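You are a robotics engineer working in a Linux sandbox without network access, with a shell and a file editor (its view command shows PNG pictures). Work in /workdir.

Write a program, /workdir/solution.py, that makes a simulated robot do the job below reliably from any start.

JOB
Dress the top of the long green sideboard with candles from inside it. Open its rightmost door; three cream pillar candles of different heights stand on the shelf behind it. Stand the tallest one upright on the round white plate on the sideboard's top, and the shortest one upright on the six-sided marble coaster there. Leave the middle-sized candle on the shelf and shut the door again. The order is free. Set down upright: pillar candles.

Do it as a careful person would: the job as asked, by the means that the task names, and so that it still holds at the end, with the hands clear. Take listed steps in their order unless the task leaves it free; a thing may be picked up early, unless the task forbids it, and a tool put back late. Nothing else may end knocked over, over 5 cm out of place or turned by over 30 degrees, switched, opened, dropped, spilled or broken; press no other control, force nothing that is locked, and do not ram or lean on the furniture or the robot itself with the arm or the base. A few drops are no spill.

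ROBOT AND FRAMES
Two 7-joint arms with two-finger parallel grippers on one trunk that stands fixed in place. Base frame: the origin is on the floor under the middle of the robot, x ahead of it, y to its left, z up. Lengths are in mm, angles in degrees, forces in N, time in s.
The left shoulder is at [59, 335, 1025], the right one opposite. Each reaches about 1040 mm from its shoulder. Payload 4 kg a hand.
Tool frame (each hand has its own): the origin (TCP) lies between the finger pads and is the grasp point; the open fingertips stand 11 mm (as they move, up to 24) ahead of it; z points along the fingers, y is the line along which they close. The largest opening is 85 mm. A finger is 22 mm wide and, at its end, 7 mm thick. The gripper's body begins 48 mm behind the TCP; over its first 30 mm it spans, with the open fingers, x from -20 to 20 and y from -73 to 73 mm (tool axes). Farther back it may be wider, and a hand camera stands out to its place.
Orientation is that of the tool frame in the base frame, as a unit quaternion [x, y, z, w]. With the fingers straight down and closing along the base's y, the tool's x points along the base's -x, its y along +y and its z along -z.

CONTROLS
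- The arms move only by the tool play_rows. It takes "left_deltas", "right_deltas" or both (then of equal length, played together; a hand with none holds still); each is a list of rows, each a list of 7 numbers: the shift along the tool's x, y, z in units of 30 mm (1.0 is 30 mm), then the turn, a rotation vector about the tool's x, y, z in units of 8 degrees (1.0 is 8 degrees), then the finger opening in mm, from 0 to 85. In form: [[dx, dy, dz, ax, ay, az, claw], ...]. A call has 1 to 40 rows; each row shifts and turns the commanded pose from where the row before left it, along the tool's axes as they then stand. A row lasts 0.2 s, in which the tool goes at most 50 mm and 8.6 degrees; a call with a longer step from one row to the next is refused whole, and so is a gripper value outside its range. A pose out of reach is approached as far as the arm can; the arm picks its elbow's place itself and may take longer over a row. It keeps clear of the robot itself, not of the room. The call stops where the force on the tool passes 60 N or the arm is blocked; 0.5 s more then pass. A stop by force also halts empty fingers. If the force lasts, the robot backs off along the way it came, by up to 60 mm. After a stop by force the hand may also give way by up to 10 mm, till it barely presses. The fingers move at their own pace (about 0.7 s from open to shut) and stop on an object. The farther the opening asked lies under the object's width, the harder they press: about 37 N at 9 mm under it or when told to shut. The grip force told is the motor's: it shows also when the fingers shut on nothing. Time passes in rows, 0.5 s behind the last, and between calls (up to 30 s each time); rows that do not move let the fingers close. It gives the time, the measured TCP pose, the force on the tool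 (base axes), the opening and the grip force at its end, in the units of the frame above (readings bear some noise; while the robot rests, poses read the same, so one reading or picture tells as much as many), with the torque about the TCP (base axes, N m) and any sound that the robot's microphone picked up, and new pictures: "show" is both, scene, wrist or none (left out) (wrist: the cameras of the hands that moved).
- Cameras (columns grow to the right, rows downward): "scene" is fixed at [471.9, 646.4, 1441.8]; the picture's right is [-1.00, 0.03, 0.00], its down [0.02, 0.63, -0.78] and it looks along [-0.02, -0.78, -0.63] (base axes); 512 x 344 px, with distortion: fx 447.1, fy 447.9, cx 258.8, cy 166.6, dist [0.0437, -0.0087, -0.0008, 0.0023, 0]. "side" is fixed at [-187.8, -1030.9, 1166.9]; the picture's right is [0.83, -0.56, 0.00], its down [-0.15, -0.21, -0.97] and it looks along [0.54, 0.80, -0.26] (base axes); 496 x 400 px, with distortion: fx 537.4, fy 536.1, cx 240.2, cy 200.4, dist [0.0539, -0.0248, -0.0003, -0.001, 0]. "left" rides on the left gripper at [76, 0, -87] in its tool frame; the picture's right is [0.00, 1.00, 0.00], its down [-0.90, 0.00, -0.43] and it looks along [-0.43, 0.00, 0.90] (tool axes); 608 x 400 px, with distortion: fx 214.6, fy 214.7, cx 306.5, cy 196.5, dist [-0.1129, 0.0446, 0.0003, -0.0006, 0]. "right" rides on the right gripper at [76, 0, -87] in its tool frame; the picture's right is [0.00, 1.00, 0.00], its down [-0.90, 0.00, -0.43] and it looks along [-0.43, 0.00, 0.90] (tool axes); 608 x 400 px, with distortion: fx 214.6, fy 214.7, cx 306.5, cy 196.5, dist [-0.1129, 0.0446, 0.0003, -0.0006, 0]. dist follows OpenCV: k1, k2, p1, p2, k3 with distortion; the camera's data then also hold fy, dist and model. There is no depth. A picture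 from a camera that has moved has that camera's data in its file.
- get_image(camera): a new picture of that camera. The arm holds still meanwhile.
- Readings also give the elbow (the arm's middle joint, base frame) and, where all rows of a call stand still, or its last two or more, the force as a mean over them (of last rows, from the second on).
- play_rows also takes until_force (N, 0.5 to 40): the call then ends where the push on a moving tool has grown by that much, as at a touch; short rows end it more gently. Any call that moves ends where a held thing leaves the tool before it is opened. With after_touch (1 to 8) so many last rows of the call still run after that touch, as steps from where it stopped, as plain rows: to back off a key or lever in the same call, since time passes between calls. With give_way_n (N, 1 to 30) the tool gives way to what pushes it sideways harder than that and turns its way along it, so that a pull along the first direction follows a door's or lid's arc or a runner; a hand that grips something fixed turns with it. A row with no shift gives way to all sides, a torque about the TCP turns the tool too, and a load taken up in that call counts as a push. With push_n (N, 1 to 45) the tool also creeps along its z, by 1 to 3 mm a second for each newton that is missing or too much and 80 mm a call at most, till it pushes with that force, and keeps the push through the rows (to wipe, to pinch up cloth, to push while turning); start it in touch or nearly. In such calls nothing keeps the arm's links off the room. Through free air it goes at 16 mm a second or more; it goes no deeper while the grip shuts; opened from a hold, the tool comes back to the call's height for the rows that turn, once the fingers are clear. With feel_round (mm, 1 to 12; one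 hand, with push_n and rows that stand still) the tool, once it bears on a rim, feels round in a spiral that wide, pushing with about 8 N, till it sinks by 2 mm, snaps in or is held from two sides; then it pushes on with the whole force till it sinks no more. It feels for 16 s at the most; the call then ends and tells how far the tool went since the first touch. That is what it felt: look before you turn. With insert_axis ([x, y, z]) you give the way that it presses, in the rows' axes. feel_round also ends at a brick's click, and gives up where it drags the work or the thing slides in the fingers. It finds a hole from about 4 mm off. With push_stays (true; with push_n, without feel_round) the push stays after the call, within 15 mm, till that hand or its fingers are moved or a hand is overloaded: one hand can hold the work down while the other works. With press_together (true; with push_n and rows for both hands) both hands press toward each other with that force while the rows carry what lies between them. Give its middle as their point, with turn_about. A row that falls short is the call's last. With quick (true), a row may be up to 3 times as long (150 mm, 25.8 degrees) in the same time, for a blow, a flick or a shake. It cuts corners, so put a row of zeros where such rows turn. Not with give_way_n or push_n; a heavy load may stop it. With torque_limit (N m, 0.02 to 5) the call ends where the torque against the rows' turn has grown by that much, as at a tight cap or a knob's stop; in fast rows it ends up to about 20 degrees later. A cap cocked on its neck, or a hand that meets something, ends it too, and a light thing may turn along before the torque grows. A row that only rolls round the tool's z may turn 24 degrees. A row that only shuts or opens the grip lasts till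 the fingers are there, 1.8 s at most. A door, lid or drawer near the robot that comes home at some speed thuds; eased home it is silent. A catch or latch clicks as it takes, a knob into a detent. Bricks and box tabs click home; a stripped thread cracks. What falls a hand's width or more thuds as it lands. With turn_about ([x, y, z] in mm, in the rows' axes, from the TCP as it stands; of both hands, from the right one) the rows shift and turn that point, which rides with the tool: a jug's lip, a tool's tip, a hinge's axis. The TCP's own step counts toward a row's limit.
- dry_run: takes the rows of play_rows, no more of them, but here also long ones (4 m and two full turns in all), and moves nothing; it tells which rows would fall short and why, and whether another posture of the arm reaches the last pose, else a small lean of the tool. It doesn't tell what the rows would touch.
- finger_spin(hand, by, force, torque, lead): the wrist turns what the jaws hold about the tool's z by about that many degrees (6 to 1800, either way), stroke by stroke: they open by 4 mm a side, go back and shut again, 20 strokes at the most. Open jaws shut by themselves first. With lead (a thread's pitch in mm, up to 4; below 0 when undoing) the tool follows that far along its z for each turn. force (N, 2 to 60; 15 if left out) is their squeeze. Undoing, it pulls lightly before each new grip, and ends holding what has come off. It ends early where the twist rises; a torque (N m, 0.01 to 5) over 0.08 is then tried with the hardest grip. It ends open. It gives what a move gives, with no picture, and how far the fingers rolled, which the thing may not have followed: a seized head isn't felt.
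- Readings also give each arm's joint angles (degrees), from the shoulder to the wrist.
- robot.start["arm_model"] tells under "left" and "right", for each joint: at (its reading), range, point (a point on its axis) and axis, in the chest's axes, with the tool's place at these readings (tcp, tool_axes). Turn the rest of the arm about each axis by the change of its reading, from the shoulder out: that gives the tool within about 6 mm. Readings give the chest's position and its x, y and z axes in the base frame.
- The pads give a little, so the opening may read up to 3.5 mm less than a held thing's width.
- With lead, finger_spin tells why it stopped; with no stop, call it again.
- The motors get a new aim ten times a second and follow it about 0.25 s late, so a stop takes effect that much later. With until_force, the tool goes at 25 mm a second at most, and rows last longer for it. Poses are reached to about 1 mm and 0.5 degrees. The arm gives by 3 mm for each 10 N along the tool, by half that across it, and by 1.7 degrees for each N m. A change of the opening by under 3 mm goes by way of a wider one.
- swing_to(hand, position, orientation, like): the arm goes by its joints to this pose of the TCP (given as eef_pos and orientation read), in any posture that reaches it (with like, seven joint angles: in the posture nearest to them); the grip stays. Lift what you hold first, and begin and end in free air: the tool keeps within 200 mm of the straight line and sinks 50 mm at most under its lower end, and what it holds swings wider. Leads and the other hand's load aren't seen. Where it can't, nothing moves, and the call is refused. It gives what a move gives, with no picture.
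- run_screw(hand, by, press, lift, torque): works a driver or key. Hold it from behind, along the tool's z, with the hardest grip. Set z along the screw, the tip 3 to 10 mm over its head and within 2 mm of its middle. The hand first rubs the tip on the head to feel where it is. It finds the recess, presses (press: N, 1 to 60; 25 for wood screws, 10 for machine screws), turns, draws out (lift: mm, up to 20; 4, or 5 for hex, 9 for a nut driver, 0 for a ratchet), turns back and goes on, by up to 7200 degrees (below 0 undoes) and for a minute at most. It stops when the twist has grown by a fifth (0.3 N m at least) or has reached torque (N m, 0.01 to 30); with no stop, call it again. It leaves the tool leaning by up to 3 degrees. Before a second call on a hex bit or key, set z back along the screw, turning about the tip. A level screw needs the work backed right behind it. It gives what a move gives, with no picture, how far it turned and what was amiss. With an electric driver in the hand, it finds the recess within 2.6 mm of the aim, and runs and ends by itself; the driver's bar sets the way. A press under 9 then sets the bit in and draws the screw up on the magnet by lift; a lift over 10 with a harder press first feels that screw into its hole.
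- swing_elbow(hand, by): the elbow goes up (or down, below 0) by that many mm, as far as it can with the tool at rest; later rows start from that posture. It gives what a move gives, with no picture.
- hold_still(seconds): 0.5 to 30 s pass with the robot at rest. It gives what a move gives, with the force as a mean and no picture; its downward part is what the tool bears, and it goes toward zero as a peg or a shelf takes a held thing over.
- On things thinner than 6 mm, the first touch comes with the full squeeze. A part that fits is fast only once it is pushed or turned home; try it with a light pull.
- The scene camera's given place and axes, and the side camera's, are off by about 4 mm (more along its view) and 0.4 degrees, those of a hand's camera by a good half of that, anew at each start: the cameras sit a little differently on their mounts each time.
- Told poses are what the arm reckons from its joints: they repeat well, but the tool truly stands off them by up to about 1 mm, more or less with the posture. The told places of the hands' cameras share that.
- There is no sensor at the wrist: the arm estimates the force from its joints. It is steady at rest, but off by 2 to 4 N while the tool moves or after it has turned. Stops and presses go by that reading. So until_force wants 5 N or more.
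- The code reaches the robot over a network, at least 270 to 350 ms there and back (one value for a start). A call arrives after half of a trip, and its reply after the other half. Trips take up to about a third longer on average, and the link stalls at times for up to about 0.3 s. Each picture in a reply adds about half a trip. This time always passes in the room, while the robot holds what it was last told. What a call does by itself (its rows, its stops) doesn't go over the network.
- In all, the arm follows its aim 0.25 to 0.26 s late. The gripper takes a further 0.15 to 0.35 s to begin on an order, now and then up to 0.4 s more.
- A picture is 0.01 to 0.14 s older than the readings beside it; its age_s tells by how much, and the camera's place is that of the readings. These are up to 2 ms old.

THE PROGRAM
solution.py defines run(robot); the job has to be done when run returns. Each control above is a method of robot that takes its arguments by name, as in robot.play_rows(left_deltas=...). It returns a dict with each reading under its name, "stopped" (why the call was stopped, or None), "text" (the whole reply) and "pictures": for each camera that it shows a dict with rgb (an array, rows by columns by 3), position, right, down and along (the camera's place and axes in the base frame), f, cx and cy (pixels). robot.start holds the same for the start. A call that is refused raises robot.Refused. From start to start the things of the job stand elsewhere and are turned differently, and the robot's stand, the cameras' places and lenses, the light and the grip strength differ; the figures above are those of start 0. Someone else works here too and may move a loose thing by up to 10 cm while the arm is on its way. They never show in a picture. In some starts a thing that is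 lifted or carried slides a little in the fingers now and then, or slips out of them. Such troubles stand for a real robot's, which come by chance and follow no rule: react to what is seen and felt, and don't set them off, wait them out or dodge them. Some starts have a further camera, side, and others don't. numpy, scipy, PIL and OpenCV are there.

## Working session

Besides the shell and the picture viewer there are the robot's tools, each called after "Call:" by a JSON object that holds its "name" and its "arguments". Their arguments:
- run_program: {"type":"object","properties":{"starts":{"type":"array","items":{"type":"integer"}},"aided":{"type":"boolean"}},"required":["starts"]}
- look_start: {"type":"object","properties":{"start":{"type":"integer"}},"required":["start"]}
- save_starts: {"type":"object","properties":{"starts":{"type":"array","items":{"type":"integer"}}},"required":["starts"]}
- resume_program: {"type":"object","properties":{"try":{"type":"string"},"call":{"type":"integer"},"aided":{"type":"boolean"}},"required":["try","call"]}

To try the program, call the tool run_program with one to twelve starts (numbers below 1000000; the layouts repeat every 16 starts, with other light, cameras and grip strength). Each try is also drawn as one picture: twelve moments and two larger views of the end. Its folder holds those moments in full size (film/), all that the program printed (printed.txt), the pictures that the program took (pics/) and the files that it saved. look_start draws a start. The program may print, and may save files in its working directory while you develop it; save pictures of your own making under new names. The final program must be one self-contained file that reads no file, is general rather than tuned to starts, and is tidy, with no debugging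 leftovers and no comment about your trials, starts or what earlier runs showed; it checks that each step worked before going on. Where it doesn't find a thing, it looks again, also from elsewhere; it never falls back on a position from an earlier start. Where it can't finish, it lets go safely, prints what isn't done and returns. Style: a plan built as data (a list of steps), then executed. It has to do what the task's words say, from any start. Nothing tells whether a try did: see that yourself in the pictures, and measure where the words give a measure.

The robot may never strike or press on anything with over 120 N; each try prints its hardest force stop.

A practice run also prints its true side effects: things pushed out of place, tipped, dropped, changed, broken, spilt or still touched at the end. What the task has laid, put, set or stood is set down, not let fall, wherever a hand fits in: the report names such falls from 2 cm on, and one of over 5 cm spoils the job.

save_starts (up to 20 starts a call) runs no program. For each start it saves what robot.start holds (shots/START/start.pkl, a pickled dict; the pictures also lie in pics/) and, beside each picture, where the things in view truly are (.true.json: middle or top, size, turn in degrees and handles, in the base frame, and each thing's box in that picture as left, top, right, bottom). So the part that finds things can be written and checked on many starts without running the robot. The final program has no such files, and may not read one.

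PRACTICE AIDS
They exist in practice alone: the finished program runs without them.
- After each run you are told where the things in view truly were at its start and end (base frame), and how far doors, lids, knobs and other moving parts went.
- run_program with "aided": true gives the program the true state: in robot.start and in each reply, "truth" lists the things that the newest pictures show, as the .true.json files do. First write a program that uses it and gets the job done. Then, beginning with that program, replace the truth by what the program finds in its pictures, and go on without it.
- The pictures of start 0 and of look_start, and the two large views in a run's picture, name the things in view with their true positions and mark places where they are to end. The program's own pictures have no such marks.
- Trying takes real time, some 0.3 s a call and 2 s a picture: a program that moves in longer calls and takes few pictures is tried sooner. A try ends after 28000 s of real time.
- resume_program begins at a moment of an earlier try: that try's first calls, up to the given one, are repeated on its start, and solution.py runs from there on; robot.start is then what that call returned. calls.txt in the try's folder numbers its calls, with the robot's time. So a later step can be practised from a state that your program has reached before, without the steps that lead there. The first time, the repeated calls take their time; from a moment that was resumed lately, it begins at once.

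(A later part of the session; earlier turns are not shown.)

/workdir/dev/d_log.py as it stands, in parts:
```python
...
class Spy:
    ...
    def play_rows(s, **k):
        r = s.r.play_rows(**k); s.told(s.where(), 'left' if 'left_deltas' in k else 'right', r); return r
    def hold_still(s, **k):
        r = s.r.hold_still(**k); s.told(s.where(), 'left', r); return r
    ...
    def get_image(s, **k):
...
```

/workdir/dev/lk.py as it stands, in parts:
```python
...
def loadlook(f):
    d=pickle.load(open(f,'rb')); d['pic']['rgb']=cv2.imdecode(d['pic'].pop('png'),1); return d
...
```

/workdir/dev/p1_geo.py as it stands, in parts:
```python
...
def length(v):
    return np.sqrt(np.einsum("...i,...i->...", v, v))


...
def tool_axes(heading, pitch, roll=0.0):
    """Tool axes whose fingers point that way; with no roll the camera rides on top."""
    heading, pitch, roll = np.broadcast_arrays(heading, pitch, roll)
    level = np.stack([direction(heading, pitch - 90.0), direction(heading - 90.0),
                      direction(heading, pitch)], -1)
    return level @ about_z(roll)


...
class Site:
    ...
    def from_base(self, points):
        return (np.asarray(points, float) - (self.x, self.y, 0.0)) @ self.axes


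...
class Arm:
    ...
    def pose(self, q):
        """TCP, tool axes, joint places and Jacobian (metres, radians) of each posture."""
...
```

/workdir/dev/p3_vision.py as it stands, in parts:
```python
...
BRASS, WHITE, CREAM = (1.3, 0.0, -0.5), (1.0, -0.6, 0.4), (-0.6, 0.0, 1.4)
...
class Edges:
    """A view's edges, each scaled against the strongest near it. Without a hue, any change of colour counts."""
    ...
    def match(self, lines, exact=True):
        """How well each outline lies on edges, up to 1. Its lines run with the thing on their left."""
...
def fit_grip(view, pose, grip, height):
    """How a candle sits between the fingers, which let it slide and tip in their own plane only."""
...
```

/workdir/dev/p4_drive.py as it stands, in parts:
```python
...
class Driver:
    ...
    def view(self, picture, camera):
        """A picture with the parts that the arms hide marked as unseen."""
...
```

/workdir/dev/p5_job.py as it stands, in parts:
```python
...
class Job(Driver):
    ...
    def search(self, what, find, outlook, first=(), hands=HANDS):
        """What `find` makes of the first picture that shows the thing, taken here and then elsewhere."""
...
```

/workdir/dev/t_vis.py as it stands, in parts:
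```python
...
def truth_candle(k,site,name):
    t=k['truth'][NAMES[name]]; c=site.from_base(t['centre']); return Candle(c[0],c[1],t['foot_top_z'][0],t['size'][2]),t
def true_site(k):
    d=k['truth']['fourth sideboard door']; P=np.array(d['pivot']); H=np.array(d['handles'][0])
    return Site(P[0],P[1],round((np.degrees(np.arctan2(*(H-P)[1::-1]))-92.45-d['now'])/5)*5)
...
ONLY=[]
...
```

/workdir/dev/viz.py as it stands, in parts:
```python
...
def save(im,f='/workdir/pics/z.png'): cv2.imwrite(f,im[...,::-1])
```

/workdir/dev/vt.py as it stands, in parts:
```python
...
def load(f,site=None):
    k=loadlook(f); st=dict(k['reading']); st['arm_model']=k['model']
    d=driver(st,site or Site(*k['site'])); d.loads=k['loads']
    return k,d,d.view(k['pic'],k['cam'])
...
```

Call:
{"name": "run_program", "arguments": {"starts": [48,49,51,52,54,56,57,58], "aided": true}}

```text
start 48: the program ran to its end; ended at 381 s after 153 calls; force stops 0; side effects: none; picture: runs/014_start48/film.png
truly, at the start (base frame, mm): fourth sideboard door middle [667.0, -53.0, 484.0], turned to 0.0 degrees (shut 0.0, open 108.0); side plate middle [755.0, -154.0, 770.0], turned -175.0 degrees; marble coaster middle [767.0, 28.0, 764.0], turned -86.0 degrees
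truly, at the end (base frame, mm): fourth sideboard door middle [667.0, -53.0, 484.0], turned to -0.0 degrees (shut 0.0, open 108.0); side plate middle [755.0, -154.0, 770.0], turned -175.0 degrees; short pillar candle middle [763.0, 29.0, 805.0], turned -105.0 degrees; marble coaster middle [767.0, 28.0, 764.0], turned -86.0 degrees
truly, parts that move: fourth sideboard door turns from 0 (shut) to 108 (open) degrees: 0 at the start, 0 to 67.6 on the way, -0 at the end; bowl price tag turns from -2 (shut) to 150 (open) degrees: -0 at the start, -0 to -0 on the way, -0 at the end; right lamp price tag turns from -2 (shut) to 150 (open) degrees: -0 at the start, -0 to -0 on the way, -0 at the end; third sideboard door turns from 0 (shut) to 100 (open) degrees: 0 at the start, 0 to 0 on the way, 0 at the end; painting price tag turns from -2 (shut) to 150 (open) degrees: 0 at the start, 0 to 0 on the way, 0 at the end
Not done: stand the tallest candle on the plate (neither arm has a clear way for the candle).

start 49: the program ran to its end; ended at 485 s after 193 calls; force stops 0; side effects: none; picture: runs/014_start49/film.png
truly, at the start (base frame, mm): fourth sideboard door middle [667.0, 47.0, 484.0], turned to 0.0 degrees (shut 0.0, open 108.0); side plate middle [849.0, -124.0, 770.0], turned -93.0 degrees; marble coaster middle [805.0, 233.0, 764.0], turned -27.0 degrees; right lamp price tag middle [878.0, 80.0, 1151.0], turned to -0.0 degrees (shut -2.0, open 150.0); bowl price tag middle [889.0, 348.0, 862.0], turned to -0.0 degrees (shut -2.0, open 150.0)
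truly, at the end (base frame, mm): fourth sideboard door middle [667.0, 47.0, 484.0], turned to -0.0 degrees (shut 0.0, open 108.0); tall pillar candle middle [840.0, -120.0, 836.0], turned 160.0 degrees; side plate middle [849.0, -124.0, 770.0], turned -93.0 degrees; short pillar candle middle [805.0, 226.0, 805.0], turned -167.0 degrees; marble coaster middle [805.0, 233.0, 764.0], turned -27.0 degrees; right lamp price tag middle [878.0, 80.0, 1151.0], turned to -0.0 degrees (shut -2.0, open 150.0); bowl price tag middle [889.0, 348.0, 862.0], turned to -0.0 degrees (shut -2.0, open 150.0)
truly, parts that move: fourth sideboard door turns from 0 (shut) to 108 (open) degrees: 0 at the start, 0 to 69.1 on the way, -0 at the end; right lamp price tag turns from -2 (shut) to 150 (open) degrees: -0 at the start, -0 to -0 on the way, -0 at the end; bowl price tag turns from -2 (shut) to 150 (open) degrees: -0 at the start, -0 to -0 on the way, -0 at the end; right marble lamp knob turns from 0 (shut) to 90 (open) degrees: 90 at the start, 90 to 90 on the way, 90 at the end; third sideboard door turns from 0 (shut) to 100 (open) degrees: 0 at the start, 0 to 0 on the way, 0 at the end; painting price tag turns from -2 (shut) to 150 (open) degrees: 0 at the start, 0 to 0 on the way, 0 at the end

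start 51: the program ran to its end; ended at 355 s after 114 calls; force stops 0; side effects: pillar on the floor; pillar was dropped, not set down; tall pillar candle was let fall 46 cm into its place; picture: runs/014_start51/film.png
truly, at the start (base frame, mm): fourth sideboard door middle [667.0, -53.0, 484.0], turned to 0.0 degrees (shut 0.0, open 108.0); side plate middle [770.0, -200.0, 770.0], turned -90.0 degrees; marble coaster middle [779.0, -20.0, 764.0], turned -29.0 degrees; bowl price tag middle [889.0, 248.0, 862.0], turned to -0.0 degrees (shut -2.0, open 150.0)
truly, at the end (base frame, mm): fourth sideboard door middle [435.0, -207.0, 484.0], turned to 68.8 degrees (shut 0.0, open 108.0); tall pillar candle middle [593.0, -174.0, 70.0], turned -23.0 degrees; side plate middle [770.0, -200.0, 770.0], turned -90.0 degrees; short pillar candle middle [858.0, 127.0, 512.0], turned -177.0 degrees; marble coaster middle [779.0, -20.0, 764.0], turned -29.0 degrees; bowl price tag middle [889.0, 248.0, 862.0], turned to -0.0 degrees (shut -2.0, open 150.0)
truly, parts that move: fourth sideboard door turns from 0 (shut) to 108 (open) degrees: 0 at the start, 0 to 68.8 on the way, 68.8 at the end; bowl price tag turns from -2 (shut) to 150 (open) degrees: -0 at the start, -0 to -0 on the way, -0 at the end; right lamp price tag turns from -2 (shut) to 150 (open) degrees: -0 at the start, -0 to -0 on the way, -0 at the end; third sideboard door turns from 0 (shut) to 100 (open) degrees: 0 at the start, 0 to 0 on the way, 0 at the end; painting price tag turns from -2 (shut) to 150 (open) degrees: 0 at the start, 0 to 0 on the way, 0 at the end
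Not done: stand the shortest candle on the coaster (neither arm has a clear way for the candle).
Not done: stand the tallest candle on the plate (could not find the candles on the shelf).
Not done: shut the door (neither arm has a clear way to the door's tab).

start 52: the program ran to its end; ended at 444 s after 188 calls; force stops 0; side effects: none; picture: runs/014_start52/film.png
truly, at the start (base frame, mm): fourth sideboard door middle [580.0, 80.0, 484.0], turned to 0.0 degrees (shut 0.0, open 108.0); side plate middle [757.0, 49.0, 770.0], turned -45.0 degrees; marble coaster middle [571.0, 196.0, 764.0], turned -99.0 degrees; right lamp price tag middle [705.0, 253.0, 1151.0], turned to -0.0 degrees (shut -2.0, open 150.0); bowl price tag middle [524.0, 451.0, 862.0], turned to -0.0 degrees (shut -2.0, open 150.0); right marble lamp middle [746.0, 293.0, 1143.0], turned -45.0 degrees
truly, at the end (base frame, mm): fourth sideboard door middle [580.0, 80.0, 484.0], turned to -0.0 degrees (shut 0.0, open 108.0); tall pillar candle middle [759.0, 46.0, 836.0], turned -72.0 degrees; side plate middle [757.0, 49.0, 770.0], turned -45.0 degrees; short pillar candle middle [572.0, 199.0, 805.0], turned -136.0 degrees; marble coaster middle [571.0, 196.0, 764.0], turned -99.0 degrees; right lamp price tag middle [705.0, 253.0, 1151.0], turned to -0.0 degrees (shut -2.0, open 150.0); bowl price tag middle [524.0, 451.0, 862.0], turned to -0.0 degrees (shut -2.0, open 150.0); right marble lamp middle [746.0, 293.0, 1143.0], turned -45.0 degrees
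truly, parts that move: fourth sideboard door turns from 0 (shut) to 108 (open) degrees: 0 at the start, 0 to 84.8 on the way, -0 at the end; right lamp price tag turns from -2 (shut) to 150 (open) degrees: -0 at the start, -0 to -0 on the way, -0 at the end; bowl price tag turns from -2 (shut) to 150 (open) degrees: -0 at the start, -0 to -0 on the way, -0 at the end; painting price tag turns from -2 (shut) to 150 (open) degrees: 0 at the start, 0 to 0 on the way, 0 at the end; third sideboard door turns from 0 (shut) to 100 (open) degrees: 0 at the start, 0 to 0 on the way, 0 at the end

start 54: the program ran to its end; ended at 477 s after 187 calls; force stops 0; side effects: none; picture: runs/014_start54/film.png
truly, at the start (base frame, mm): fourth sideboard door middle [650.0, 80.0, 484.0], turned to 0.0 degrees (shut 0.0, open 108.0); side plate middle [747.0, 102.0, 770.0], turned -43.0 degrees; marble coaster middle [715.0, 396.0, 764.0], turned 162.0 degrees; bowl price tag middle [594.0, 451.0, 862.0], turned to -0.0 degrees (shut -2.0, open 150.0); right lamp price tag middle [776.0, 253.0, 1151.0], turned to -0.0 degrees (shut -2.0, open 150.0); right marble lamp middle [817.0, 294.0, 1143.0], turned -45.0 degrees
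truly, at the end (base frame, mm): fourth sideboard door middle [650.0, 80.0, 484.0], turned to 0.0 degrees (shut 0.0, open 108.0); tall pillar candle middle [747.0, 105.0, 836.0], turned -40.0 degrees; side plate middle [747.0, 102.0, 770.0], turned -43.0 degrees; short pillar candle middle [718.0, 394.0, 805.0], turned -175.0 degrees; marble coaster middle [715.0, 396.0, 764.0], turned 162.0 degrees; bowl price tag middle [594.0, 451.0, 862.0], turned to -0.0 degrees (shut -2.0, open 150.0); right lamp price tag middle [776.0, 253.0, 1151.0], turned to -0.0 degrees (shut -2.0, open 150.0); right marble lamp middle [817.0, 294.0, 1143.0], turned -45.0 degrees
truly, parts that move: fourth sideboard door turns from 0 (shut) to 108 (open) degrees: 0 at the start, 0 to 89.3 on the way, 0 at the end; bowl price tag turns from -2 (shut) to 150 (open) degrees: -0 at the start, -0 to -0 on the way, -0 at the end; right lamp price tag turns from -2 (shut) to 150 (open) degrees: -0 at the start, -0 to -0 on the way, -0 at the end; painting price tag turns from -2 (shut) to 150 (open) degrees: 0 at the start, 0 to 0 on the way, 0 at the end; third sideboard door turns from 0 (shut) to 100 (open) degrees: 0 at the start, 0 to 0 on the way, 0 at the end

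start 56: the program ran to its end; ended at 293 s after 116 calls; force stops 0; side effects: none; picture: runs/014_start56/film.png
truly, at the start (base frame, mm): fourth sideboard door middle [650.0, 80.0, 484.0], turned to 0.0 degrees (shut 0.0, open 108.0); side plate middle [827.0, 28.0, 770.0], turned 138.0 degrees; marble coaster middle [689.0, 203.0, 764.0], turned -86.0 degrees; bowl price tag middle [594.0, 451.0, 862.0], turned to -0.0 degrees (shut -2.0, open 150.0); right marble lamp middle [817.0, 294.0, 1143.0], turned -45.0 degrees; right lamp price tag middle [776.0, 253.0, 1151.0], turned to -0.0 degrees (shut -2.0, open 150.0); onyx bowl middle [392.0, 671.0, 866.0], turned -45.0 degrees; painting price tag middle [862.0, 570.0, 846.0], turned to 0.0 degrees (shut -2.0, open 150.0)
truly, at the end (base frame, mm): fourth sideboard door middle [650.0, 80.0, 484.0], turned to 0.0 degrees (shut 0.0, open 108.0); tall pillar candle middle [819.0, 25.0, 836.0], turned 177.0 degrees; side plate middle [827.0, 28.0, 770.0], turned 138.0 degrees; short pillar candle middle [685.0, 199.0, 805.0], turned -149.0 degrees; marble coaster middle [689.0, 203.0, 764.0], turned -86.0 degrees; bowl price tag middle [594.0, 451.0, 862.0], turned to -0.0 degrees (shut -2.0, open 150.0); right marble lamp middle [817.0, 294.0, 1143.0], turned -45.0 degrees; right lamp price tag middle [776.0, 253.0, 1151.0], turned to -0.0 degrees (shut -2.0, open 150.0); onyx bowl middle [392.0, 671.0, 866.0], turned -45.0 degrees; painting price tag middle [862.0, 570.0, 846.0], turned to 0.0 degrees (shut -2.0, open 150.0)
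truly, parts that move: fourth sideboard door turns from 0 (shut) to 108 (open) degrees: 0 at the start, 0 to 90.8 on the way, 0 at the end; bowl price tag turns from -2 (shut) to 150 (open) degrees: -0 at the start, -0 to -0 on the way, -0 at the end; right lamp price tag turns from -2 (shut) to 150 (open) degrees: -0 at the start, -0 to -0 on the way, -0 at the end; painting price tag turns from -2 (shut) to 150 (open) degrees: 0 at the start, 0 to 0 on the way, 0 at the end; third sideboard door turns from 0 (shut) to 100 (open) degrees: 0 at the start, 0 to 0 on the way, 0 at the end

start 57: the program ran to its end; ended at 496 s after 199 calls; force stops 0; side effects: none; picture: runs/014_start57/film.png
truly, at the start (base frame, mm): fourth sideboard door middle [646.0, -297.0, 484.0], turned to 0.0 degrees (shut 0.0, open 108.0); side plate middle [627.0, -520.0, 770.0], turned -51.0 degrees; marble coaster middle [772.0, -310.0, 764.0], turned 108.0 degrees; right lamp price tag middle [819.0, -422.0, 1151.0], turned to -0.0 degrees (shut -2.0, open 150.0); right marble lamp middle [859.0, -463.0, 1143.0], turned -135.0 degrees; right marble lamp knob middle [835.0, -439.0, 1288.0], turned to 90.0 degrees (shut 0.0, open 90.0)
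truly, at the end (base frame, mm): fourth sideboard door middle [646.0, -297.0, 484.0], turned to 0.0 degrees (shut 0.0, open 108.0); tall pillar candle middle [633.0, -510.0, 836.0], turned 129.0 degrees; side plate middle [627.0, -520.0, 770.0], turned -51.0 degrees; short pillar candle middle [775.0, -315.0, 805.0], turned 61.0 degrees; marble coaster middle [772.0, -310.0, 764.0], turned 108.0 degrees; right lamp price tag middle [819.0, -422.0, 1151.0], turned to -0.0 degrees (shut -2.0, open 150.0); right marble lamp middle [859.0, -463.0, 1143.0], turned -135.0 degrees; right marble lamp knob middle [835.0, -439.0, 1288.0], turned to 90.0 degrees (shut 0.0, open 90.0)
truly, parts that move: fourth sideboard door turns from 0 (shut) to 108 (open) degrees: 0 at the start, 0 to 75.6 on the way, 0 at the end; right lamp price tag turns from -2 (shut) to 150 (open) degrees: -0 at the start, -0 to -0 on the way, -0 at the end; right marble lamp knob turns from 0 (shut) to 90 (open) degrees: 90 at the start, 90 to 90 on the way, 90 at the end; bowl price tag turns from -2 (shut) to 150 (open) degrees: -0 at the start, -0 to -0 on the way, -0 at the end; third sideboard door turns from 0 (shut) to 100 (open) degrees: 0 at the start, 0 to 0 on the way, 0 at the end; painting price tag turns from -2 (shut) to 150 (open) degrees: 0 at the start, 0 to 0 on the way, 0 at the end; furniture polish spray trigger turns from 0 (shut) to 20 (open) degrees: -0 at the start, -0 to -0 on the way, -0 at the end

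start 58: the program ran to its end; ended at 325 s after 140 calls; force stops 0; side effects: none; picture: runs/014_start58/film.png
truly, at the start (base frame, mm): fourth sideboard door middle [667.0, -53.0, 484.0], turned to 0.0 degrees (shut 0.0, open 108.0); side plate middle [759.0, -194.0, 770.0], turned -4.0 degrees; marble coaster middle [886.0, 114.0, 764.0], turned -81.0 degrees; right lamp price tag middle [878.0, -20.0, 1151.0], turned to -0.0 degrees (shut -2.0, open 150.0); bowl price tag middle [889.0, 248.0, 862.0], turned to -0.0 degrees (shut -2.0, open 150.0)
truly, at the end (base frame, mm): fourth sideboard door middle [666.0, -53.0, 484.0], turned to 0.0 degrees (shut 0.0, open 108.0); tall pillar candle middle [755.0, -197.0, 836.0], turned 139.0 degrees; side plate middle [759.0, -194.0, 770.0], turned -4.0 degrees; short pillar candle middle [883.0, 111.0, 805.0], turned 99.0 degrees; marble coaster middle [886.0, 114.0, 764.0], turned -81.0 degrees; right lamp price tag middle [878.0, -20.0, 1151.0], turned to -0.0 degrees (shut -2.0, open 150.0); bowl price tag middle [889.0, 248.0, 862.0], turned to -0.0 degrees (shut -2.0, open 150.0)
truly, parts that move: fourth sideboard door turns from 0 (shut) to 108 (open) degrees: 0 at the start, 0 to 71.6 on the way, 0 at the end; right lamp price tag turns from -2 (shut) to 150 (open) degrees: -0 at the start, -0 to -0 on the way, -0 at the end; bowl price tag turns from -2 (shut) to 150 (open) degrees: -0 at the start, -0 to -0 on the way, -0 at the end; third sideboard door turns from 0 (shut) to 100 (open) degrees: 0 at the start, 0 to 0 on the way, 0 at the end; painting price tag turns from -2 (shut) to 150 (open) degrees: 0 at the start, 0 to 0 on the way, 0 at the end; right marble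 lamp knob turns from 0 (shut) to 90 (open) degrees: 90 at the start, 90 to 90 on the way, 90 at the end
```

```bash
cd /workdir/dev; python3 ev.py 014 | sed -e 's/[0-9]*:MOVED \(side\|marble\)[^|]*| //g' -e 's/ROUTE none of 0 | /n0 /g' | cut -c1-1300; echo; sed -e 's/ q \[.*\]//' ../runs/014_start51/log.txt | cut -c1-260 | sed -n '44,80p'
```

```text
014_48 R(r m22 h-10 p22 r0 u75 g85) | 40:MOVED tall [213 135 545]->[272 56 545] tilt0 | FAILURE the tallest candle is not as it was seen before | n0 n0 n0 n0 FAILURE neither arm has a clear way for the candle | FAILURE forced shift | R(r m22 h-5 p22 r0 u42 g85) | 71:MOVED medium [189 278 538]->[135 190 525] tilt0 | R(l m22 h10 p26 r0 u30 g85) | 106:MOVED short [106 326 864]->[102 329 805] tilt0 | n0 n0 n0 n0 FAILURE neither arm has a clear way for the candle | R(l m22 h-15 p18 r0 u42 g85) | 130:MOVED medium [135 188 538]->[190 280 525] tilt0 | END cpu 59
014_49 R(r m17 h-15 p22 r0 u75 g85) | FAILURE forced lost | FAILURE forced | 49:MOVED tall [211 116 558]->[163 125 545] tilt0 | R(r m22 h-20 p22 r0 u75 g85) | 76:MOVED tall [182 75 896]->[178 84 836] tilt0 | R(l m22 h10 p26 r0 u30 g85) | 89:MOVED short [211 430 512]->[206 489 512] tilt0 | FAILURE the shortest candle is not as it was seen before | R(l m20 h30 p22 r0 u30 g85) | 117:slide short -2 -1 -8 t2 z823 | FAILURE forced back | FAILURE forced | 138:MOVED short [140 430 862]->[203 493 512] tilt0 | R(l m20 h30 p22 r0 u30 g85) | 160:slide short -3 -1 -9 t2 z825 | 168:MOVED short [143 437 863]->[142 430 805] tilt0 | END cpu 58
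014_51 FAILURE forced first | R(r m21 h-35 p18 r0 u42 g85) | FAILURE the tallest candle is not as it was seen before | R(r m22 h-25 p22 r0 u75 g85) | 68:_g<run_errand<fetch stopped in row 8 (right hand): the held thing left the tool; the commanded pose is now the measured one heard: thud | stopped in r | FAILURE the right hand ended 229 mm from its goal (stopped in row 8 (right hand): the held thing left the tool | 73:MOVED tall [176 114 558]->[-70 127 70] tilt0 | FAILURE could not find the candles on the shelf | ROUTE none of 516 | ROUTE none of 215 | ROUTE none of 520 | ROUTE none of 222 | ROUTE none of 126 | ROUTE none of 192 | FAILURE neither arm has a clear way for the candle | REFUSED swing<take_post<watch it found no way there; nothing moved [-8 67 -8 15 -81 19 -103] | R(r m22 h-45 p18 r0 u60 g85) | FAILURE the tallest candle is not as it was seen before | FAILURE could not find the candles on the shelf | ROUTE none of 6 | FAILURE neither arm has a clear way to the door's tab | END cpu 240
014_52 R(l m22 h0 p22 r0 u75 g85) | 57:MOVED tall [103 97 899]->[97 100 836] tilt0 | R(l m22 h0 p18 r0 u60 g85) | 82:MOVED tall [98 99 896]->[100 94 836] tilt0 | R(l m22 h-10 p30 r0 u42 g85) | 105:slide short 7 -1 -4 t2 z818 | 113:MOVED short [77 333 865]->[76 331 805] tilt0 | R(l m22 h-20 p18 r0 u42 g85) | 137:MOVED short [71 333 863]->[77 334 805] tilt0 | FAILURE forced tab | 145:take_tab<_t<lead_door stopped in row 9 (left hand): the force on the tool changed by as much as was asked; the commanded pose now lies on the row's line | 147:take_tab<_t<lead_door stopped in row 8 (left hand): the force on the tool changed by as much as was asked; the commanded pose now lies on the row's line | 149:take_tab<_t<lead_door stopped in row 9 (left hand): the force on the tool changed by as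 much as was asked; the commanded pose now lies on the row's line | REFUSED swing<rest it found no way there; nothing moved [60 32 -27 49 -103 -33 52] | REFUSED swing<rest it found no way there; nothing moved [-13 13 -43 89 9 81 150] | REFUSED swing<rest it found no way there; nothing moved [-13 13 -43 89 9 81 150] | END cpu 56
014_54 R(l m19 h-30 p18 r0 u75 g85) | 59:MOVED tall [89 190 896]->[88 193 836] tilt0 | FAILURE forced shift | R(l m22 h-10 p18 r0 u42 g85) | 85:MOVED medium [187 277 538]->[174 188 525] tilt0 | R(l m13 h10 p22 r0 u42 g85) | FAILURE the shortest candle is not as it was seen before | R(l m13 h20 p22 r0 u42 g85) | 128:MOVED short [278 425 864]->[272 418 805] tilt0 | R(l m22 h-40 p18 r0 u42 g85) | 156:MOVED medium [174 188 539]->[203 265 525] tilt0 | END cpu 65
014_56 R(l m22 h-45 p14 r0 u60 g85) | 57:MOVED tall [88 94 898]->[81 90 836] tilt0 | R(l m22 h25 p26 r0 u42 g85) | FAILURE forced back | FAILURE forced letgo | FAILURE forced | FAILURE forced | END cpu 30
014_57 n0 R(r m19 h5 p6 r180 u20 g85) | FAILURE the tallest candle is not as it was seen before | R(r m4 h10 p14 r0 u42 g85) | FAILURE forced lost | FAILURE forced | 56:withdraw<turn_back<run_errand the right forearm leant on something, up to 7 N | 59:MOVED tall [209 192 558]->[164 186 545] tilt0 | R(r m21 h-5 p18 r0 u60 g85) | 80:slide tall -1 0 -13 t2 z822 | 88:MOVED tall [142 85 899]->[142 88 836] tilt0 | FAILURE forced shift | R(r m22 h-10 p18 r0 u42 g85) | 114:MOVED medium [185 281 539]->[135 130 525] tilt0 | R(r m22 h15 p26 r0 u30 g85) | 143:MOVED short [98 329 865]->[105 326 805] tilt0 | R(r m22 h-10 p18 r0 u42 g85) | 167:MOVED medium [135 131 539]->[190 283 525] tilt0 | END cpu 58
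014_58 R(r m22 h-10 p22 r0 u75 g85) | FAILURE forced losttop | FAILURE forced | R(r m18 h-10 p18 r0 u60 g85) | 84:MOVED tall [92 103 902]->[88 102 836] tilt0 | R(l m22 h5 p30 r0 u42 g85) | 115:MOVED short [221 411 865]->[217 410 805] tilt0 | END cpu 40

40 look 11 right close_in<run_errand<fetch
41 t=111.9 _g<close_in<run_errand r [-13.7 232.9 560.3] e=1.2 F [-4 -3 -1] gap 85.1  
42 look 12 right close_in<run_errand<fetch
FAILURE the tallest candle is not as it was seen before
43 t=114.1 turn_back<run_errand<fetch r [-13.8 233.1 560.3] e=1.1 F [-5 -3 -1] gap 85.1  
44 t=116.3 turn_back<run_errand<fetch r [-62.4 252.8 565.4] e=0.8 F [-4 -2 -2] gap 85.1  
45 t=118.0 swing<take_post<search dq=1 r [-39.0 324.1 554.8]  F [-3 -2 -1] gap 85.1  
46 look 13 right search<find_candles<run_errand
47 t=123.9 swing<take_post<watch dq=2 l [97.6 299.7 967.9]  F [3 -0 0] gap 85.1  
48 t=125.3 swing<start_route<run_errand dq=3 r [-62.0 308.8 554.0]  F [-2 -2 -1] gap 85.1  
ROUTE right margin=22 cost=3 mass=0 gap=85 heading=-25 pitch=22 roll=0 under=75 ahead=0 rise=64 lift=14 tier=1 seed=1 reach=125 aside=140 veer=0 back=40 bearing=0 shift=0 swerve=-25 facing=-5 spot=0 last=-45 lead_in=0 height=59 worth=19 end [54 68 20 72 59 62 
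49 look 14 right close_in<run_errand<fetch
50 t=128.6 _g<close_in<run_errand r [-29.7 272.3 550.3] e=1.0 F [-3 -2 -1] gap 85.1  
51 look 15 right close_in<run_errand<fetch
52 t=131.7 _g<close_in<run_errand r [1.0 236.7 546.9] e=1.4 F [-3 -2 -2] gap 85.1  
53 look 16 right close_in<run_errand<fetch
54 t=134.9 _g<close_in<run_errand r [31.2 203.7 543.2] e=0.3 F [-3 -2 -2] gap 85.1  
55 look 17 right close_in<run_errand<fetch
56 t=138.3 _g<close_in<run_errand r [61.9 167.9 539.4] e=0.5 F [-4 -2 -1] gap 85.1  
57 look 18 right close_in<run_errand<fetch
58 t=141.5 _g<close_in<run_errand r [98.2 150.8 539.4] e=0.4 F [-3 -1 -1] gap 85.1  
59 look 19 right close_in<run_errand<fetch tall -tcp[77 -38 6] tilt0 z475
60 t=144.8 _g<close_in<run_errand r [129.8 135.6 539.0] e=1.2 F [-3 -1 -1] gap 85.1  
61 look 20 right close_in<run_errand<fetch tall -tcp[45 -23 6] tilt0 z475
62 t=147.9 _g<close_in<run_errand r [174.7 115.0 539.1] e=0.5 F [-3 -2 -1] gap 85.1  
63 t=149.6 set_gap<lift<run_errand r [174.5 114.9 539.7] e=0.7 F [-4 -4 -1] gap 69.2  
64 t=151.6 _g<lift<run_errand r [174.8 115.4 553.4] e=0.4 F [-4 -3 -6] gap 69.2  
65 look 21 right check_grip<lift<run_errand tall -tcp[1 -1 5] tilt0 z488
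66 t=155.0 _g<run_errand<fetch r [138.5 131.9 552.8] e=1.0 F [-3 -3 -6] gap 68.8  
67 t=159.0 _g<run_errand<fetch r [-61.2 131.4 552.9] e=1.6 F [-3 -2 -1] gap 69.2  
68 t=161.3 _g<run_errand<fetch r [-60.0 132.3 659.8] e=229.4 F [-1 -1 -1] gap 50.4 stopped in row 8 (right hand): the held thing left the tool; the commanded pose is now the measured one heard: thud | stopped in row 8 (right hand): the held thing left the tool
FAILURE the right hand ended 229 mm from its goal (stopped in row 8 (right hand): the held thing left the tool; the commanded pose is now the measured one)
69 t=163.6 set_gap<release<turn_back r [-61.2 130.7 656.4]  F [-2 -1 -0] gap 85.1  
70 t=166.2 withdraw<turn_back<run_errand r [-106.6 185.2 670.9] e=1.2 F [-2 -3 -2] gap 85.1  
71 t=167.7 turn_back<run_errand<fetch r [-106.6 184.7 670.6] e=0.7 F [-2 -3 -2] gap 85.1  
72 t=170.9 swing<take_post<search dq=1 r [-31.0 300.0 586.7]  F [-2 -3 -2] gap 85.1  
73 look 22 right search<find_candles<run_errand MOVED tall pillar candle [176 114 558]->[-70 127 70] tilt0
```

```bash
cd /workdir; sed -n '62,70p' runs/014_start51/calls.txt | cut -c1-200; ls runs/014_start51/film; cat > solution.py <<'EOF'
import numpy as np
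from PIL import Image
def run(robot):
    r = robot.start
    print(r['t'], r['right_eef_pos'], r['right_finger_gap'], r['right_finger_force'], r['right_wrist_force'], r['right_moment'])
    for cam in ('right', 'scene'):
        p = robot.get_image(camera=cam)
        Image.fromarray(p['pictures'][cam]['rgb']).save(f'probe_{cam}.png')
        for t in p.get('truth', []):
            if 'tall' in t['name']: print(t['centre'], t['tilt'], t['foot_top_z'])
    r = robot.hold_still(seconds=1)
    print(r['t'], r['right_eef_pos'], r['right_finger_gap'], r['right_finger_force'], r['right_wrist_force'], r['right_moment'])
EOF
```

```text
62 147.9 s play_rows
63 149.6 s play_rows
64 151.6 s play_rows
65 151.9 s get_image
66 155.0 s play_rows
67 159.0 s play_rows
68 161.3 s play_rows
69 163.6 s play_rows
70 166.2 s play_rows
00_0s.png
01_16s.png
02_37s.png
03_59s.png
04_77s.png
05_103s.png
06_124s.png
07_150s.png
08_177s.png
09_245s.png
10_315s.png
11_355s.png
```

Call:
{"name": "resume_program", "arguments": {"try": "014_start51", "call": 67, "aided": true}}

```text
start 51: the program ran to its end; ended at 162 s after 3 calls; force stops 0; side effects: pillar is still touched; picture: runs/015_start51/film.png
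truly, at the start (base frame, mm): fourth sideboard door middle [667.0, -53.0, 484.0], turned to 0.0 degrees (shut 0.0, open 108.0); side plate middle [770.0, -200.0, 770.0], turned -90.0 degrees; marble coaster middle [779.0, -20.0, 764.0], turned -29.0 degrees; bowl price tag middle [889.0, 248.0, 862.0], turned to -0.0 degrees (shut -2.0, open 150.0)
truly, at the end (base frame, mm): fourth sideboard door middle [435.0, -207.0, 484.0], turned to 68.8 degrees (shut 0.0, open 108.0); tall pillar candle middle [614.0, -184.0, 541.0], turned 15.0 degrees; side plate middle [770.0, -200.0, 770.0], turned -90.0 degrees; short pillar candle middle [858.0, 127.0, 512.0], turned -177.0 degrees; marble coaster middle [779.0, -20.0, 764.0], turned -29.0 degrees; right marble lamp middle [935.0, -20.0, 1143.0], turned -90.0 degrees; right lamp price tag middle [878.0, -20.0, 1151.0], turned to -0.0 degrees (shut -2.0, open 150.0); medium pillar candle middle [850.0, -20.0, 525.0], turned -90.0 degrees; bowl price tag middle [889.0, 248.0, 862.0], turned to -0.0 degrees (shut -2.0, open 150.0); painting price tag middle [1162.0, 143.0, 846.0], turned to 0.0 degrees (shut -2.0, open 150.0)
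truly, parts that move: fourth sideboard door turns from 0 (shut) to 108 (open) degrees: 0 at the start, 0 to 68.8 on the way, 68.8 at the end; bowl price tag turns from -2 (shut) to 150 (open) degrees: -0 at the start, -0 to -0 on the way, -0 at the end; right lamp price tag turns from -2 (shut) to 150 (open) degrees: -0 at the start, -0 to -0 on the way, -0 at the end; third sideboard door turns from 0 (shut) to 100 (open) degrees: 0 at the start, 0 to 0 on the way, 0 at the end; painting price tag turns from -2 (shut) to 150 (open) degrees: 0 at the start, 0 to 0 on the way, 0 at the end
159.0 [601.3, -169.4, 552.8] 69.2 31.3 [-2.8, -1.7, -1.4] [0.1, -0.53, 0.58]
[614.0, -184.0, 541.0] 2 [469.0, 613.0]
[614.0, -184.0, 541.0] 2 [469.0, 613.0]
161.9 [601.4, -169.4, 552.8] 69.2 30.4 [-2.7, -1.4, -1.5] [0.05, -0.63, 0.6]
```

```bash
cd /workdir/dev; export OMP_NUM_THREADS=1 OPENBLAS_NUM_THREADS=1; cat > t4.py <<'EOF'
import glob,re,numpy as np
n=0
for f in sorted(glob.glob('/workdir/runs/0*/log.txt')):
    seq=[]; 
    def flush():
        global n
        if len(seq)>1:
            n+=1
            d=[(b[0],b[1]-a[1],b[2]) for a,b in zip(seq,seq[1:])]
            if any(np.linalg.norm(x[1])>3 for x in d): print(f.split('/')[-2],name,info,*[f"{w}: fwd{np.hypot(*x[:2]):.0f} dn{-x[2]:.0f} t{t};" for w,x,t in d if np.linalg.norm(x)>3])
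    for l in open(f):
        if l.startswith('ROUTE'):
            flush(); seq=[]; g=dict(re.findall(r'(\w+)=(-?\d+)',l)); info=f"p{g.get('pitch')} u{g.get('under')}"
        m=re.search(r'(\w+) ?-tcp\[(.*?)\] tilt(\d+) z(\d+)',l)
        if m and 'check_grip' in l:
            name=m[1]; seq.append((('lift' if 'lift' in l else 'hover')+str(len(seq)),np.array(m[2].split(),float),m[3]))
            if 'lift' in l and int(m[4])<485: print(f.split('/')[-2],name,'LOW at lift',m[2],m[4])
    flush()
print(n,'carries')
EOF
python3 t4.py
```

```text
009_start0 short p30 u42 hover1: fwd12 dn18 t1;
009_start10 tall p14 u60 hover1: fwd1 dn10 t1;
009_start12 tall p14 u60 hover2: fwd0 dn4 t1;
009_start19 tall p14 u60 hover2: fwd0 dn6 t2;
009_start19 short p30 u42 hover2: fwd1 dn6 t3;
009_start20 short p26 u42 hover1: fwd3 dn1 t0;
009_start5 short p26 u30 hover1: fwd3 dn2 t1;
009_start8 tall p14 u60 hover1: fwd1 dn4 t0;
009_start8 short p30 u42 hover1: fwd4 dn-0 t0;
012_start10 tall p22 u75 hover1: fwd1 dn6 t2;
013_start32 tall p14 u60 hover2: fwd1 dn3 t1;
013_start36 short p26 u42 hover1: fwd6 dn18 t0;
014_start52 short p30 u42 hover1: fwd1 dn6 t2;
014_start56 short p26 u42 hover1: fwd4 dn1 t0; hover2: fwd5 dn-0 t1;
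014_start57 tall p18 u60 hover1: fwd0 dn6 t2;
73 carries
```

```bash
cd /workdir; cat > solution.py <<'EOF'
import numpy as np
from scipy.spatial.transform import Rotation as R
def run(robot):
    r = robot.start
    def show(r):
        p = robot.get_image(camera='right')
        t = [t for t in p.get('truth', []) if 'tall' in t['name']][0]
        print(r['t'], round(r['right_eef_pos'][0]-663), np.round(np.array(t['centre'])-r['right_eef_pos']), t['tilt'], t['foot_top_z'][0], r['right_finger_gap'], r['right_finger_force'], r['right_wrist_force'][2], r['stopped'] or '')
    show(r)
    A = R.from_quat(r['right_orientation']).as_matrix()
    for k in range(7):
        d = np.array([-30., 0, 0]) @ A / 30
        r = robot.play_rows(right_deltas=[[*(d*s), 0, 0, 0, 50] for s in (.25, .5, .25)])
        show(r)
EOF
```

```text
(no output)
```

Call:
{"name": "resume_program", "arguments": {"try": "014_start51", "call": 66, "aided": true}}

```text
start 51: the program ran to its end; ended at 169 s after 15 calls; force stops 0; side effects: pillar is still touched; picture: runs/016_start51/film.png
truly, at the start (base frame, mm): fourth sideboard door middle [667.0, -53.0, 484.0], turned to 0.0 degrees (shut 0.0, open 108.0); side plate middle [770.0, -200.0, 770.0], turned -90.0 degrees; marble coaster middle [779.0, -20.0, 764.0], turned -29.0 degrees; bowl price tag middle [889.0, 248.0, 862.0], turned to -0.0 degrees (shut -2.0, open 150.0)
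truly, at the end (base frame, mm): fourth sideboard door middle [435.0, -207.0, 484.0], turned to 68.8 degrees (shut 0.0, open 108.0); tall pillar candle middle [616.0, -174.0, 541.0], turned 21.0 degrees; side plate middle [770.0, -200.0, 770.0], turned -90.0 degrees; short pillar candle middle [858.0, 127.0, 512.0], turned -177.0 degrees; marble coaster middle [779.0, -20.0, 764.0], turned -29.0 degrees; right marble lamp middle [935.0, -20.0, 1143.0], turned -90.0 degrees; right lamp price tag middle [878.0, -20.0, 1151.0], turned to -0.0 degrees (shut -2.0, open 150.0); medium pillar candle middle [850.0, -20.0, 525.0], turned -90.0 degrees; bowl price tag middle [889.0, 248.0, 862.0], turned to -0.0 degrees (shut -2.0, open 150.0); painting price tag middle [1162.0, 143.0, 846.0], turned to 0.0 degrees (shut -2.0, open 150.0)
truly, parts that move: fourth sideboard door turns from 0 (shut) to 108 (open) degrees: 0 at the start, 0 to 68.8 on the way, 68.8 at the end; bowl price tag turns from -2 (shut) to 150 (open) degrees: -0 at the start, -0 to -0 on the way, -0 at the end; right lamp price tag turns from -2 (shut) to 150 (open) degrees: -0 at the start, -0 to -0 on the way, -0 at the end; third sideboard door turns from 0 (shut) to 100 (open) degrees: 0 at the start, 0 to 0 on the way, 0 at the end; painting price tag turns from -2 (shut) to 150 (open) degrees: 0 at the start, 0 to 0 on the way, 0 at the end
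155.0 138 [ 2. -1.  2.] 1 484.0 68.8 31.3 -6.0 
156.9 110 [  9.  -4. -12.] 0 475.0 69.2 30.5 0.0 
158.8 81 [  9.  -5. -12.] 0 475.0 69.2 31.0 2.7 
160.6 50 [ 10.  -5. -12.] 1 474.0 69.2 30.5 2.1 
162.5 19 [ 10.  -4. -12.] 6 468.0 69.2 30.6 1.6 
165.1 -12 [ 10.  -5. -12.] 10 463.0 69.2 30.4 -0.7 
167.0 -42 [ 10.  -5. -12.] 10 463.0 69.2 30.3 -1.1 
168.6 -57 [ 10.  -5. -12.] 10 463.0 69.2 30.8 -1.4
```

```bash
cd /workdir/dev; export OMP_NUM_THREADS=1 OPENBLAS_NUM_THREADS=1; N=6 python3 t_vis.py '014*' find_candles close_in check_grip; grep -h -A6 'REFUSED swing<rest' ../runs/014_start52/log.txt | cut -c1-150 | tail -12
```

```text
== close_in: 96/96 score 0.54/0.69/0.80 mean [ 0.   0.2 -0.6] sd [2.7 1.9 2.7] t 0.3
    014_start57/look06 0.72 [14.2 -0.6  3.9] tallest
    014_start51/look11 0.54 [  1.4   2.3 -12.7] tallest
    014_start51/look12 0.60 [ -0.1   2.8 -10.5] tallest
    014_start58/look19 0.58 [ 0.9 -1.6  6.4] tallest
    ... 4
== close_in-near: 62/62 score 0.49/0.62/0.70 mean [ 0.7 -0.1 -1.1] sd [1.8 1.6 2.8] t 0.4
    014_start57/look40 0.59 [ 0.7  1.  -6.7] shortest
    014_start58/look20 0.60 [ 0.3 -1.4  6.3] tallest
    014_start57/look51 0.60 [ 2.1  0.3 -6.3] middle
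    014_start58/look21 0.57 [ 1.6 -1.6  6.2] tallest
    014_start57/look20 0.63 [ 1.9  0.2 -6.1] tallest
    014_start57/look32 0.62 [ 1.8  0.3 -6. ] middle
    ... 6
== grip-in: 21/23 score 0.31/0.45/0.66 mean [ 1.  -2.1  0.4] sd [2.5 2.  0.5] t 0.9
    014_start49/look12 0.30 None tallest tilt 0
    014_start51/look21 0.30 None tallest tilt 0
    014_start57/look52 0.45 [ 4.  -6.1  2. ] middle tilt 0
    014_start57/look41 0.62 [ 3.5 -6.1  0.6] shortest tilt 0
    ... 4
== grip-out: 37/37 score 0.48/0.62/0.75 mean [ 1.1 -2.5 -0.1] sd [2.2 1.5 0.8] t 0.6
== moved: 4/4 score 0.09/0.15/0.17 mean [0.] sd [0.] t 0.5
== reject: 32/32 score 0.17/0.24/0.31 mean [0.] sd [0.] t 1.5
== shelf: 76/76 score 0.52/0.78/0.85 mean [-0.4  0.  -0.1] sd [3.1 3.  3.2] t 1.6
    014_start51/look10 0.77 [ -4.4  -2.1 -22.6] tallest
    014_start49/look05 0.80 [-6.2 -2.4  9.9] tallest
    014_start52/look05 0.74 [7.  1.9 0.6] shortest
    014_start49/look05 0.80 [-3.8 -7.  -2.4] shortest
    014_start52/look05 0.75 [6.9 1.2 1.2] middle
    014_start52/look05 0.77 [6.8 0.2 1.4] tallest
    ... 8
REFUSED swing<rest it found no way there; nothing moved [60 32 -27 49 -103 -33 52]
178 t=417.2 swing<rest dq=1 l [-386.9 126.6 1585.2]  F [0 0 2] gap 84.8 q [24 19 -58 61 -98 -14 37]  
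179 t=421.4 swing<rest dq=3 l [-483.6 322.4 1316.3]  F [1 0 3] gap 84.8 q [-2 5 -60 89 -56 50 93]  
180 t=425.8 swing<rest dq=1 l [-330.4 705.3 1096.3]  F [1 -2 2] gap 84.8 q [-33 5 -60 127 -31 101 160]  
181 t=427.9 swing<rest dq=1 l [-193.4 588.2 1050.6]  F [1 0 1] gap 84.8 q [-23 9 -50 108 -11 92 155]  
REFUSED swing<rest it found no way there; nothing moved [-13 13 -43 89 9 81 150]
REFUSED swing<rest it found no way there; nothing moved [-13 13 -43 89 9 81 150]
182 t=430.4 set_gap<rest r [-23.1 466.7 814.2] e=0.8 F [2 0 1] gap 85.1 q [39 71 -62 52 58 82 -38]  
183 t=433.5 swing<rest dq=0 r [-24.7 217.7 968.9]  F [1 1 -0] gap 85.1 q [26 50 -42 55 45 81 2]  
184 t=441.6 swing<rest dq=2 r [-212.5 217.2 1105.1]  F [-1 1 -2] gap 85.1 q [18 22 -21 70 8 89 142]  
185 t=443.6 swing<rest dq=0 l [-34.3 444.0 1079.9]  F [1 -0 0] gap 84.8 q [-14 14 -43 89 9 82 150]  
END cpu 56
```

```bash
cd /workdir/dev; export OMP_NUM_THREADS=1 OPENBLAS_NUM_THREADS=1; rm -f /tmp/m.png; python3 t_vis.py show 014_start51/look10 014_start49/look05 014_start57/look06 014_start49/look12 014_start51/look21 009_start19/look12
```

```text
ok
```

View /tmp/m.png

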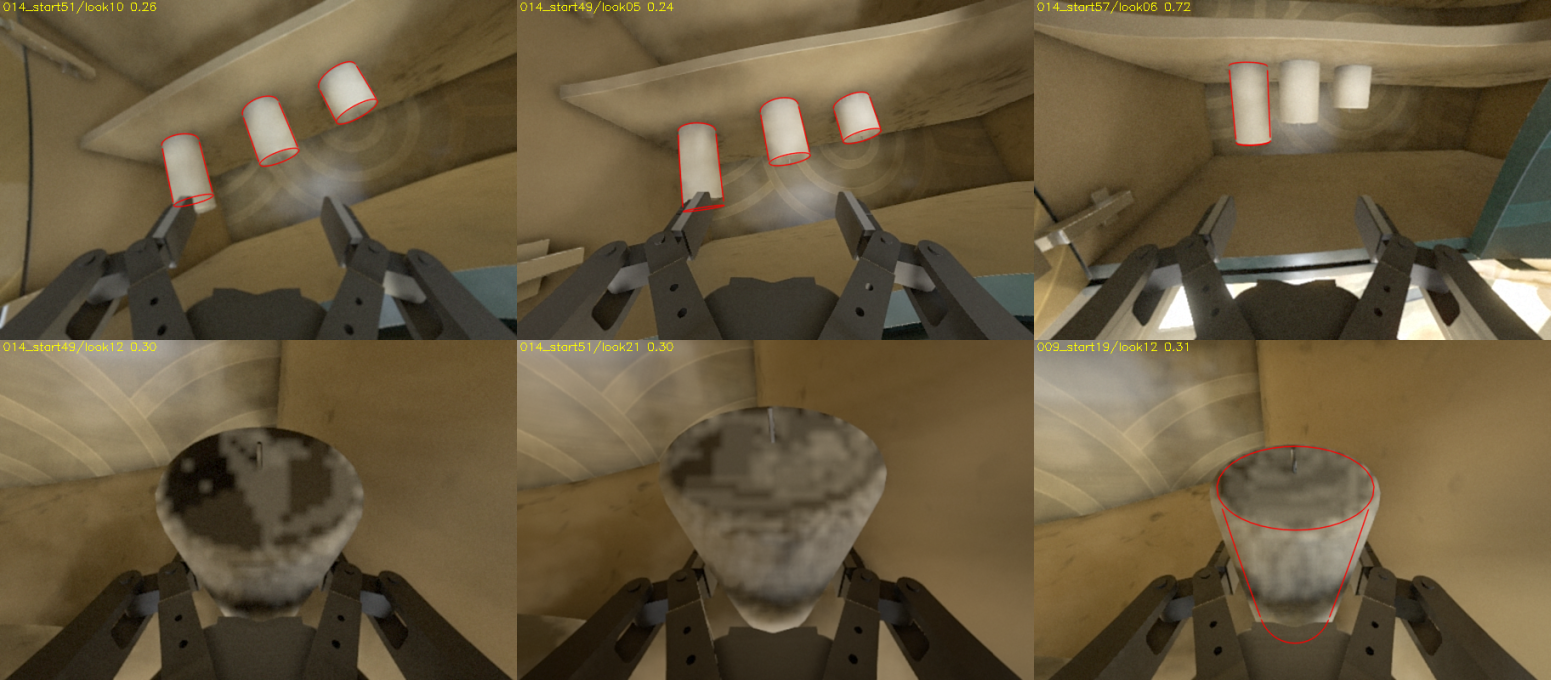

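```bash
cd /workdir/dev; export OMP_NUM_THREADS=1 OPENBLAS_NUM_THREADS=1; cat > t5.py <<'EOF'
exec(open('/workdir/dev/t_vis.py').read().split("ONLY=[]")[0]); ONLY=[]
def variant(name):
    def cm(view,inside):
        e=Edges(view)
        if name=='any': return e.match
        c=Edges(view,{'cream':CREAM,'chroma':(-1.5,0,1.5),'mix':(-1.2,0,1.5)}[name])
        return lambda l,x:(c.match(l,x)+e.match(l,x))/2
    return cm
def job(f):
    global candle_match
    k=loadlook(f)
    if 'check_grip' not in k['where'] or k['errand']['grip']['roll']: return None
    k,d,v=load(f,true_site(k)); e=k['errand']; T,t=truth_candle(k,d.site,e['name']); pose=d.pose(e['hand'])
    if T.z>700 and not OUT: return None
    d.loads={e['hand']:[]}; v=d.view(k['pic'],k['cam']); rng=np.random.default_rng(len(f)+int(f[-6:-4])); res={}
    G=dict(e['grip']); G['rise']-=rng.uniform(0,16); G['ahead']-=rng.uniform(0,12)
    for n in NAMESV:
        candle_match=variant(n); best=[]
        global best_of
        bo=best_of
        def spy(*a,**kw):
            r=bo(*a,**kw); best.append(r); return r
        best_of=spy; fit_grip(v,pose,G,t['size'][2]); best_of=bo
        (rise,ahead,pitch,_),sc=best[0]
        up=pose[1]@tool_axes(0.,pitch,0).T; foot=pose[0]+up@(ahead,0,-rise); dc=(foot+up[:,2]*t['size'][2]/2-d.site.from_base(t['centre']))@up
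        res[n]=(dc[0],dc[2],np.degrees(np.arcsin(length(up[:2,2])))-t['tilt'],sc)
    return f[14:-4],e['name'],res
NAMESV=sys.argv[2].split(','); OUT=len(sys.argv)>3
fs=sorted(glob.glob(f'/workdir/runs/{sys.argv[1]}/look*.pkl'))
with Pool(2) as P: R=[r for r in P.map(job,fs,8) if r]
np.set_printoptions(precision=2)
for n in NAMESV:
    E=np.array([r[2][n] for r in R]); print(n,len(E),'mean',E.mean(0),'sd',E.std(0),'min score %.2f'%E[:,3].min())
    for i in np.argsort(-np.abs(E[:,:2]).max(1))[:3]: print('   ',R[i][0],R[i][1],E[i])
EOF
time python3 t5.py '0[01][9234]*' cream,any,chroma,mix
```

```text
multiprocessing.pool.RemoteTraceback: 
"""
Traceback (most recent call last):
  File "/workdir/dev/t5.py", line 11, in job
    k=loadlook(f)
  File "/workdir/dev/lk.py", line 3, in loadlook
    d=pickle.load(open(f,'rb')); d['pic']['rgb']=cv2.imdecode(d['pic'].pop('png'),1); return d
                                                              ~^^^^^^^
KeyError: 'pic'
"""

The above exception was the direct cause of the following exception:

Traceback (most recent call last):
  File "/workdir/dev/t5.py", line 30, in <module>
    with Pool(2) as P: R=[r for r in P.map(job,fs,8) if r]
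                                     ~~~~~^^^^^^^^^^
KeyError: 'pic'

real	3m34.978s
user	5m49.459s
sys	0m4.469s
```

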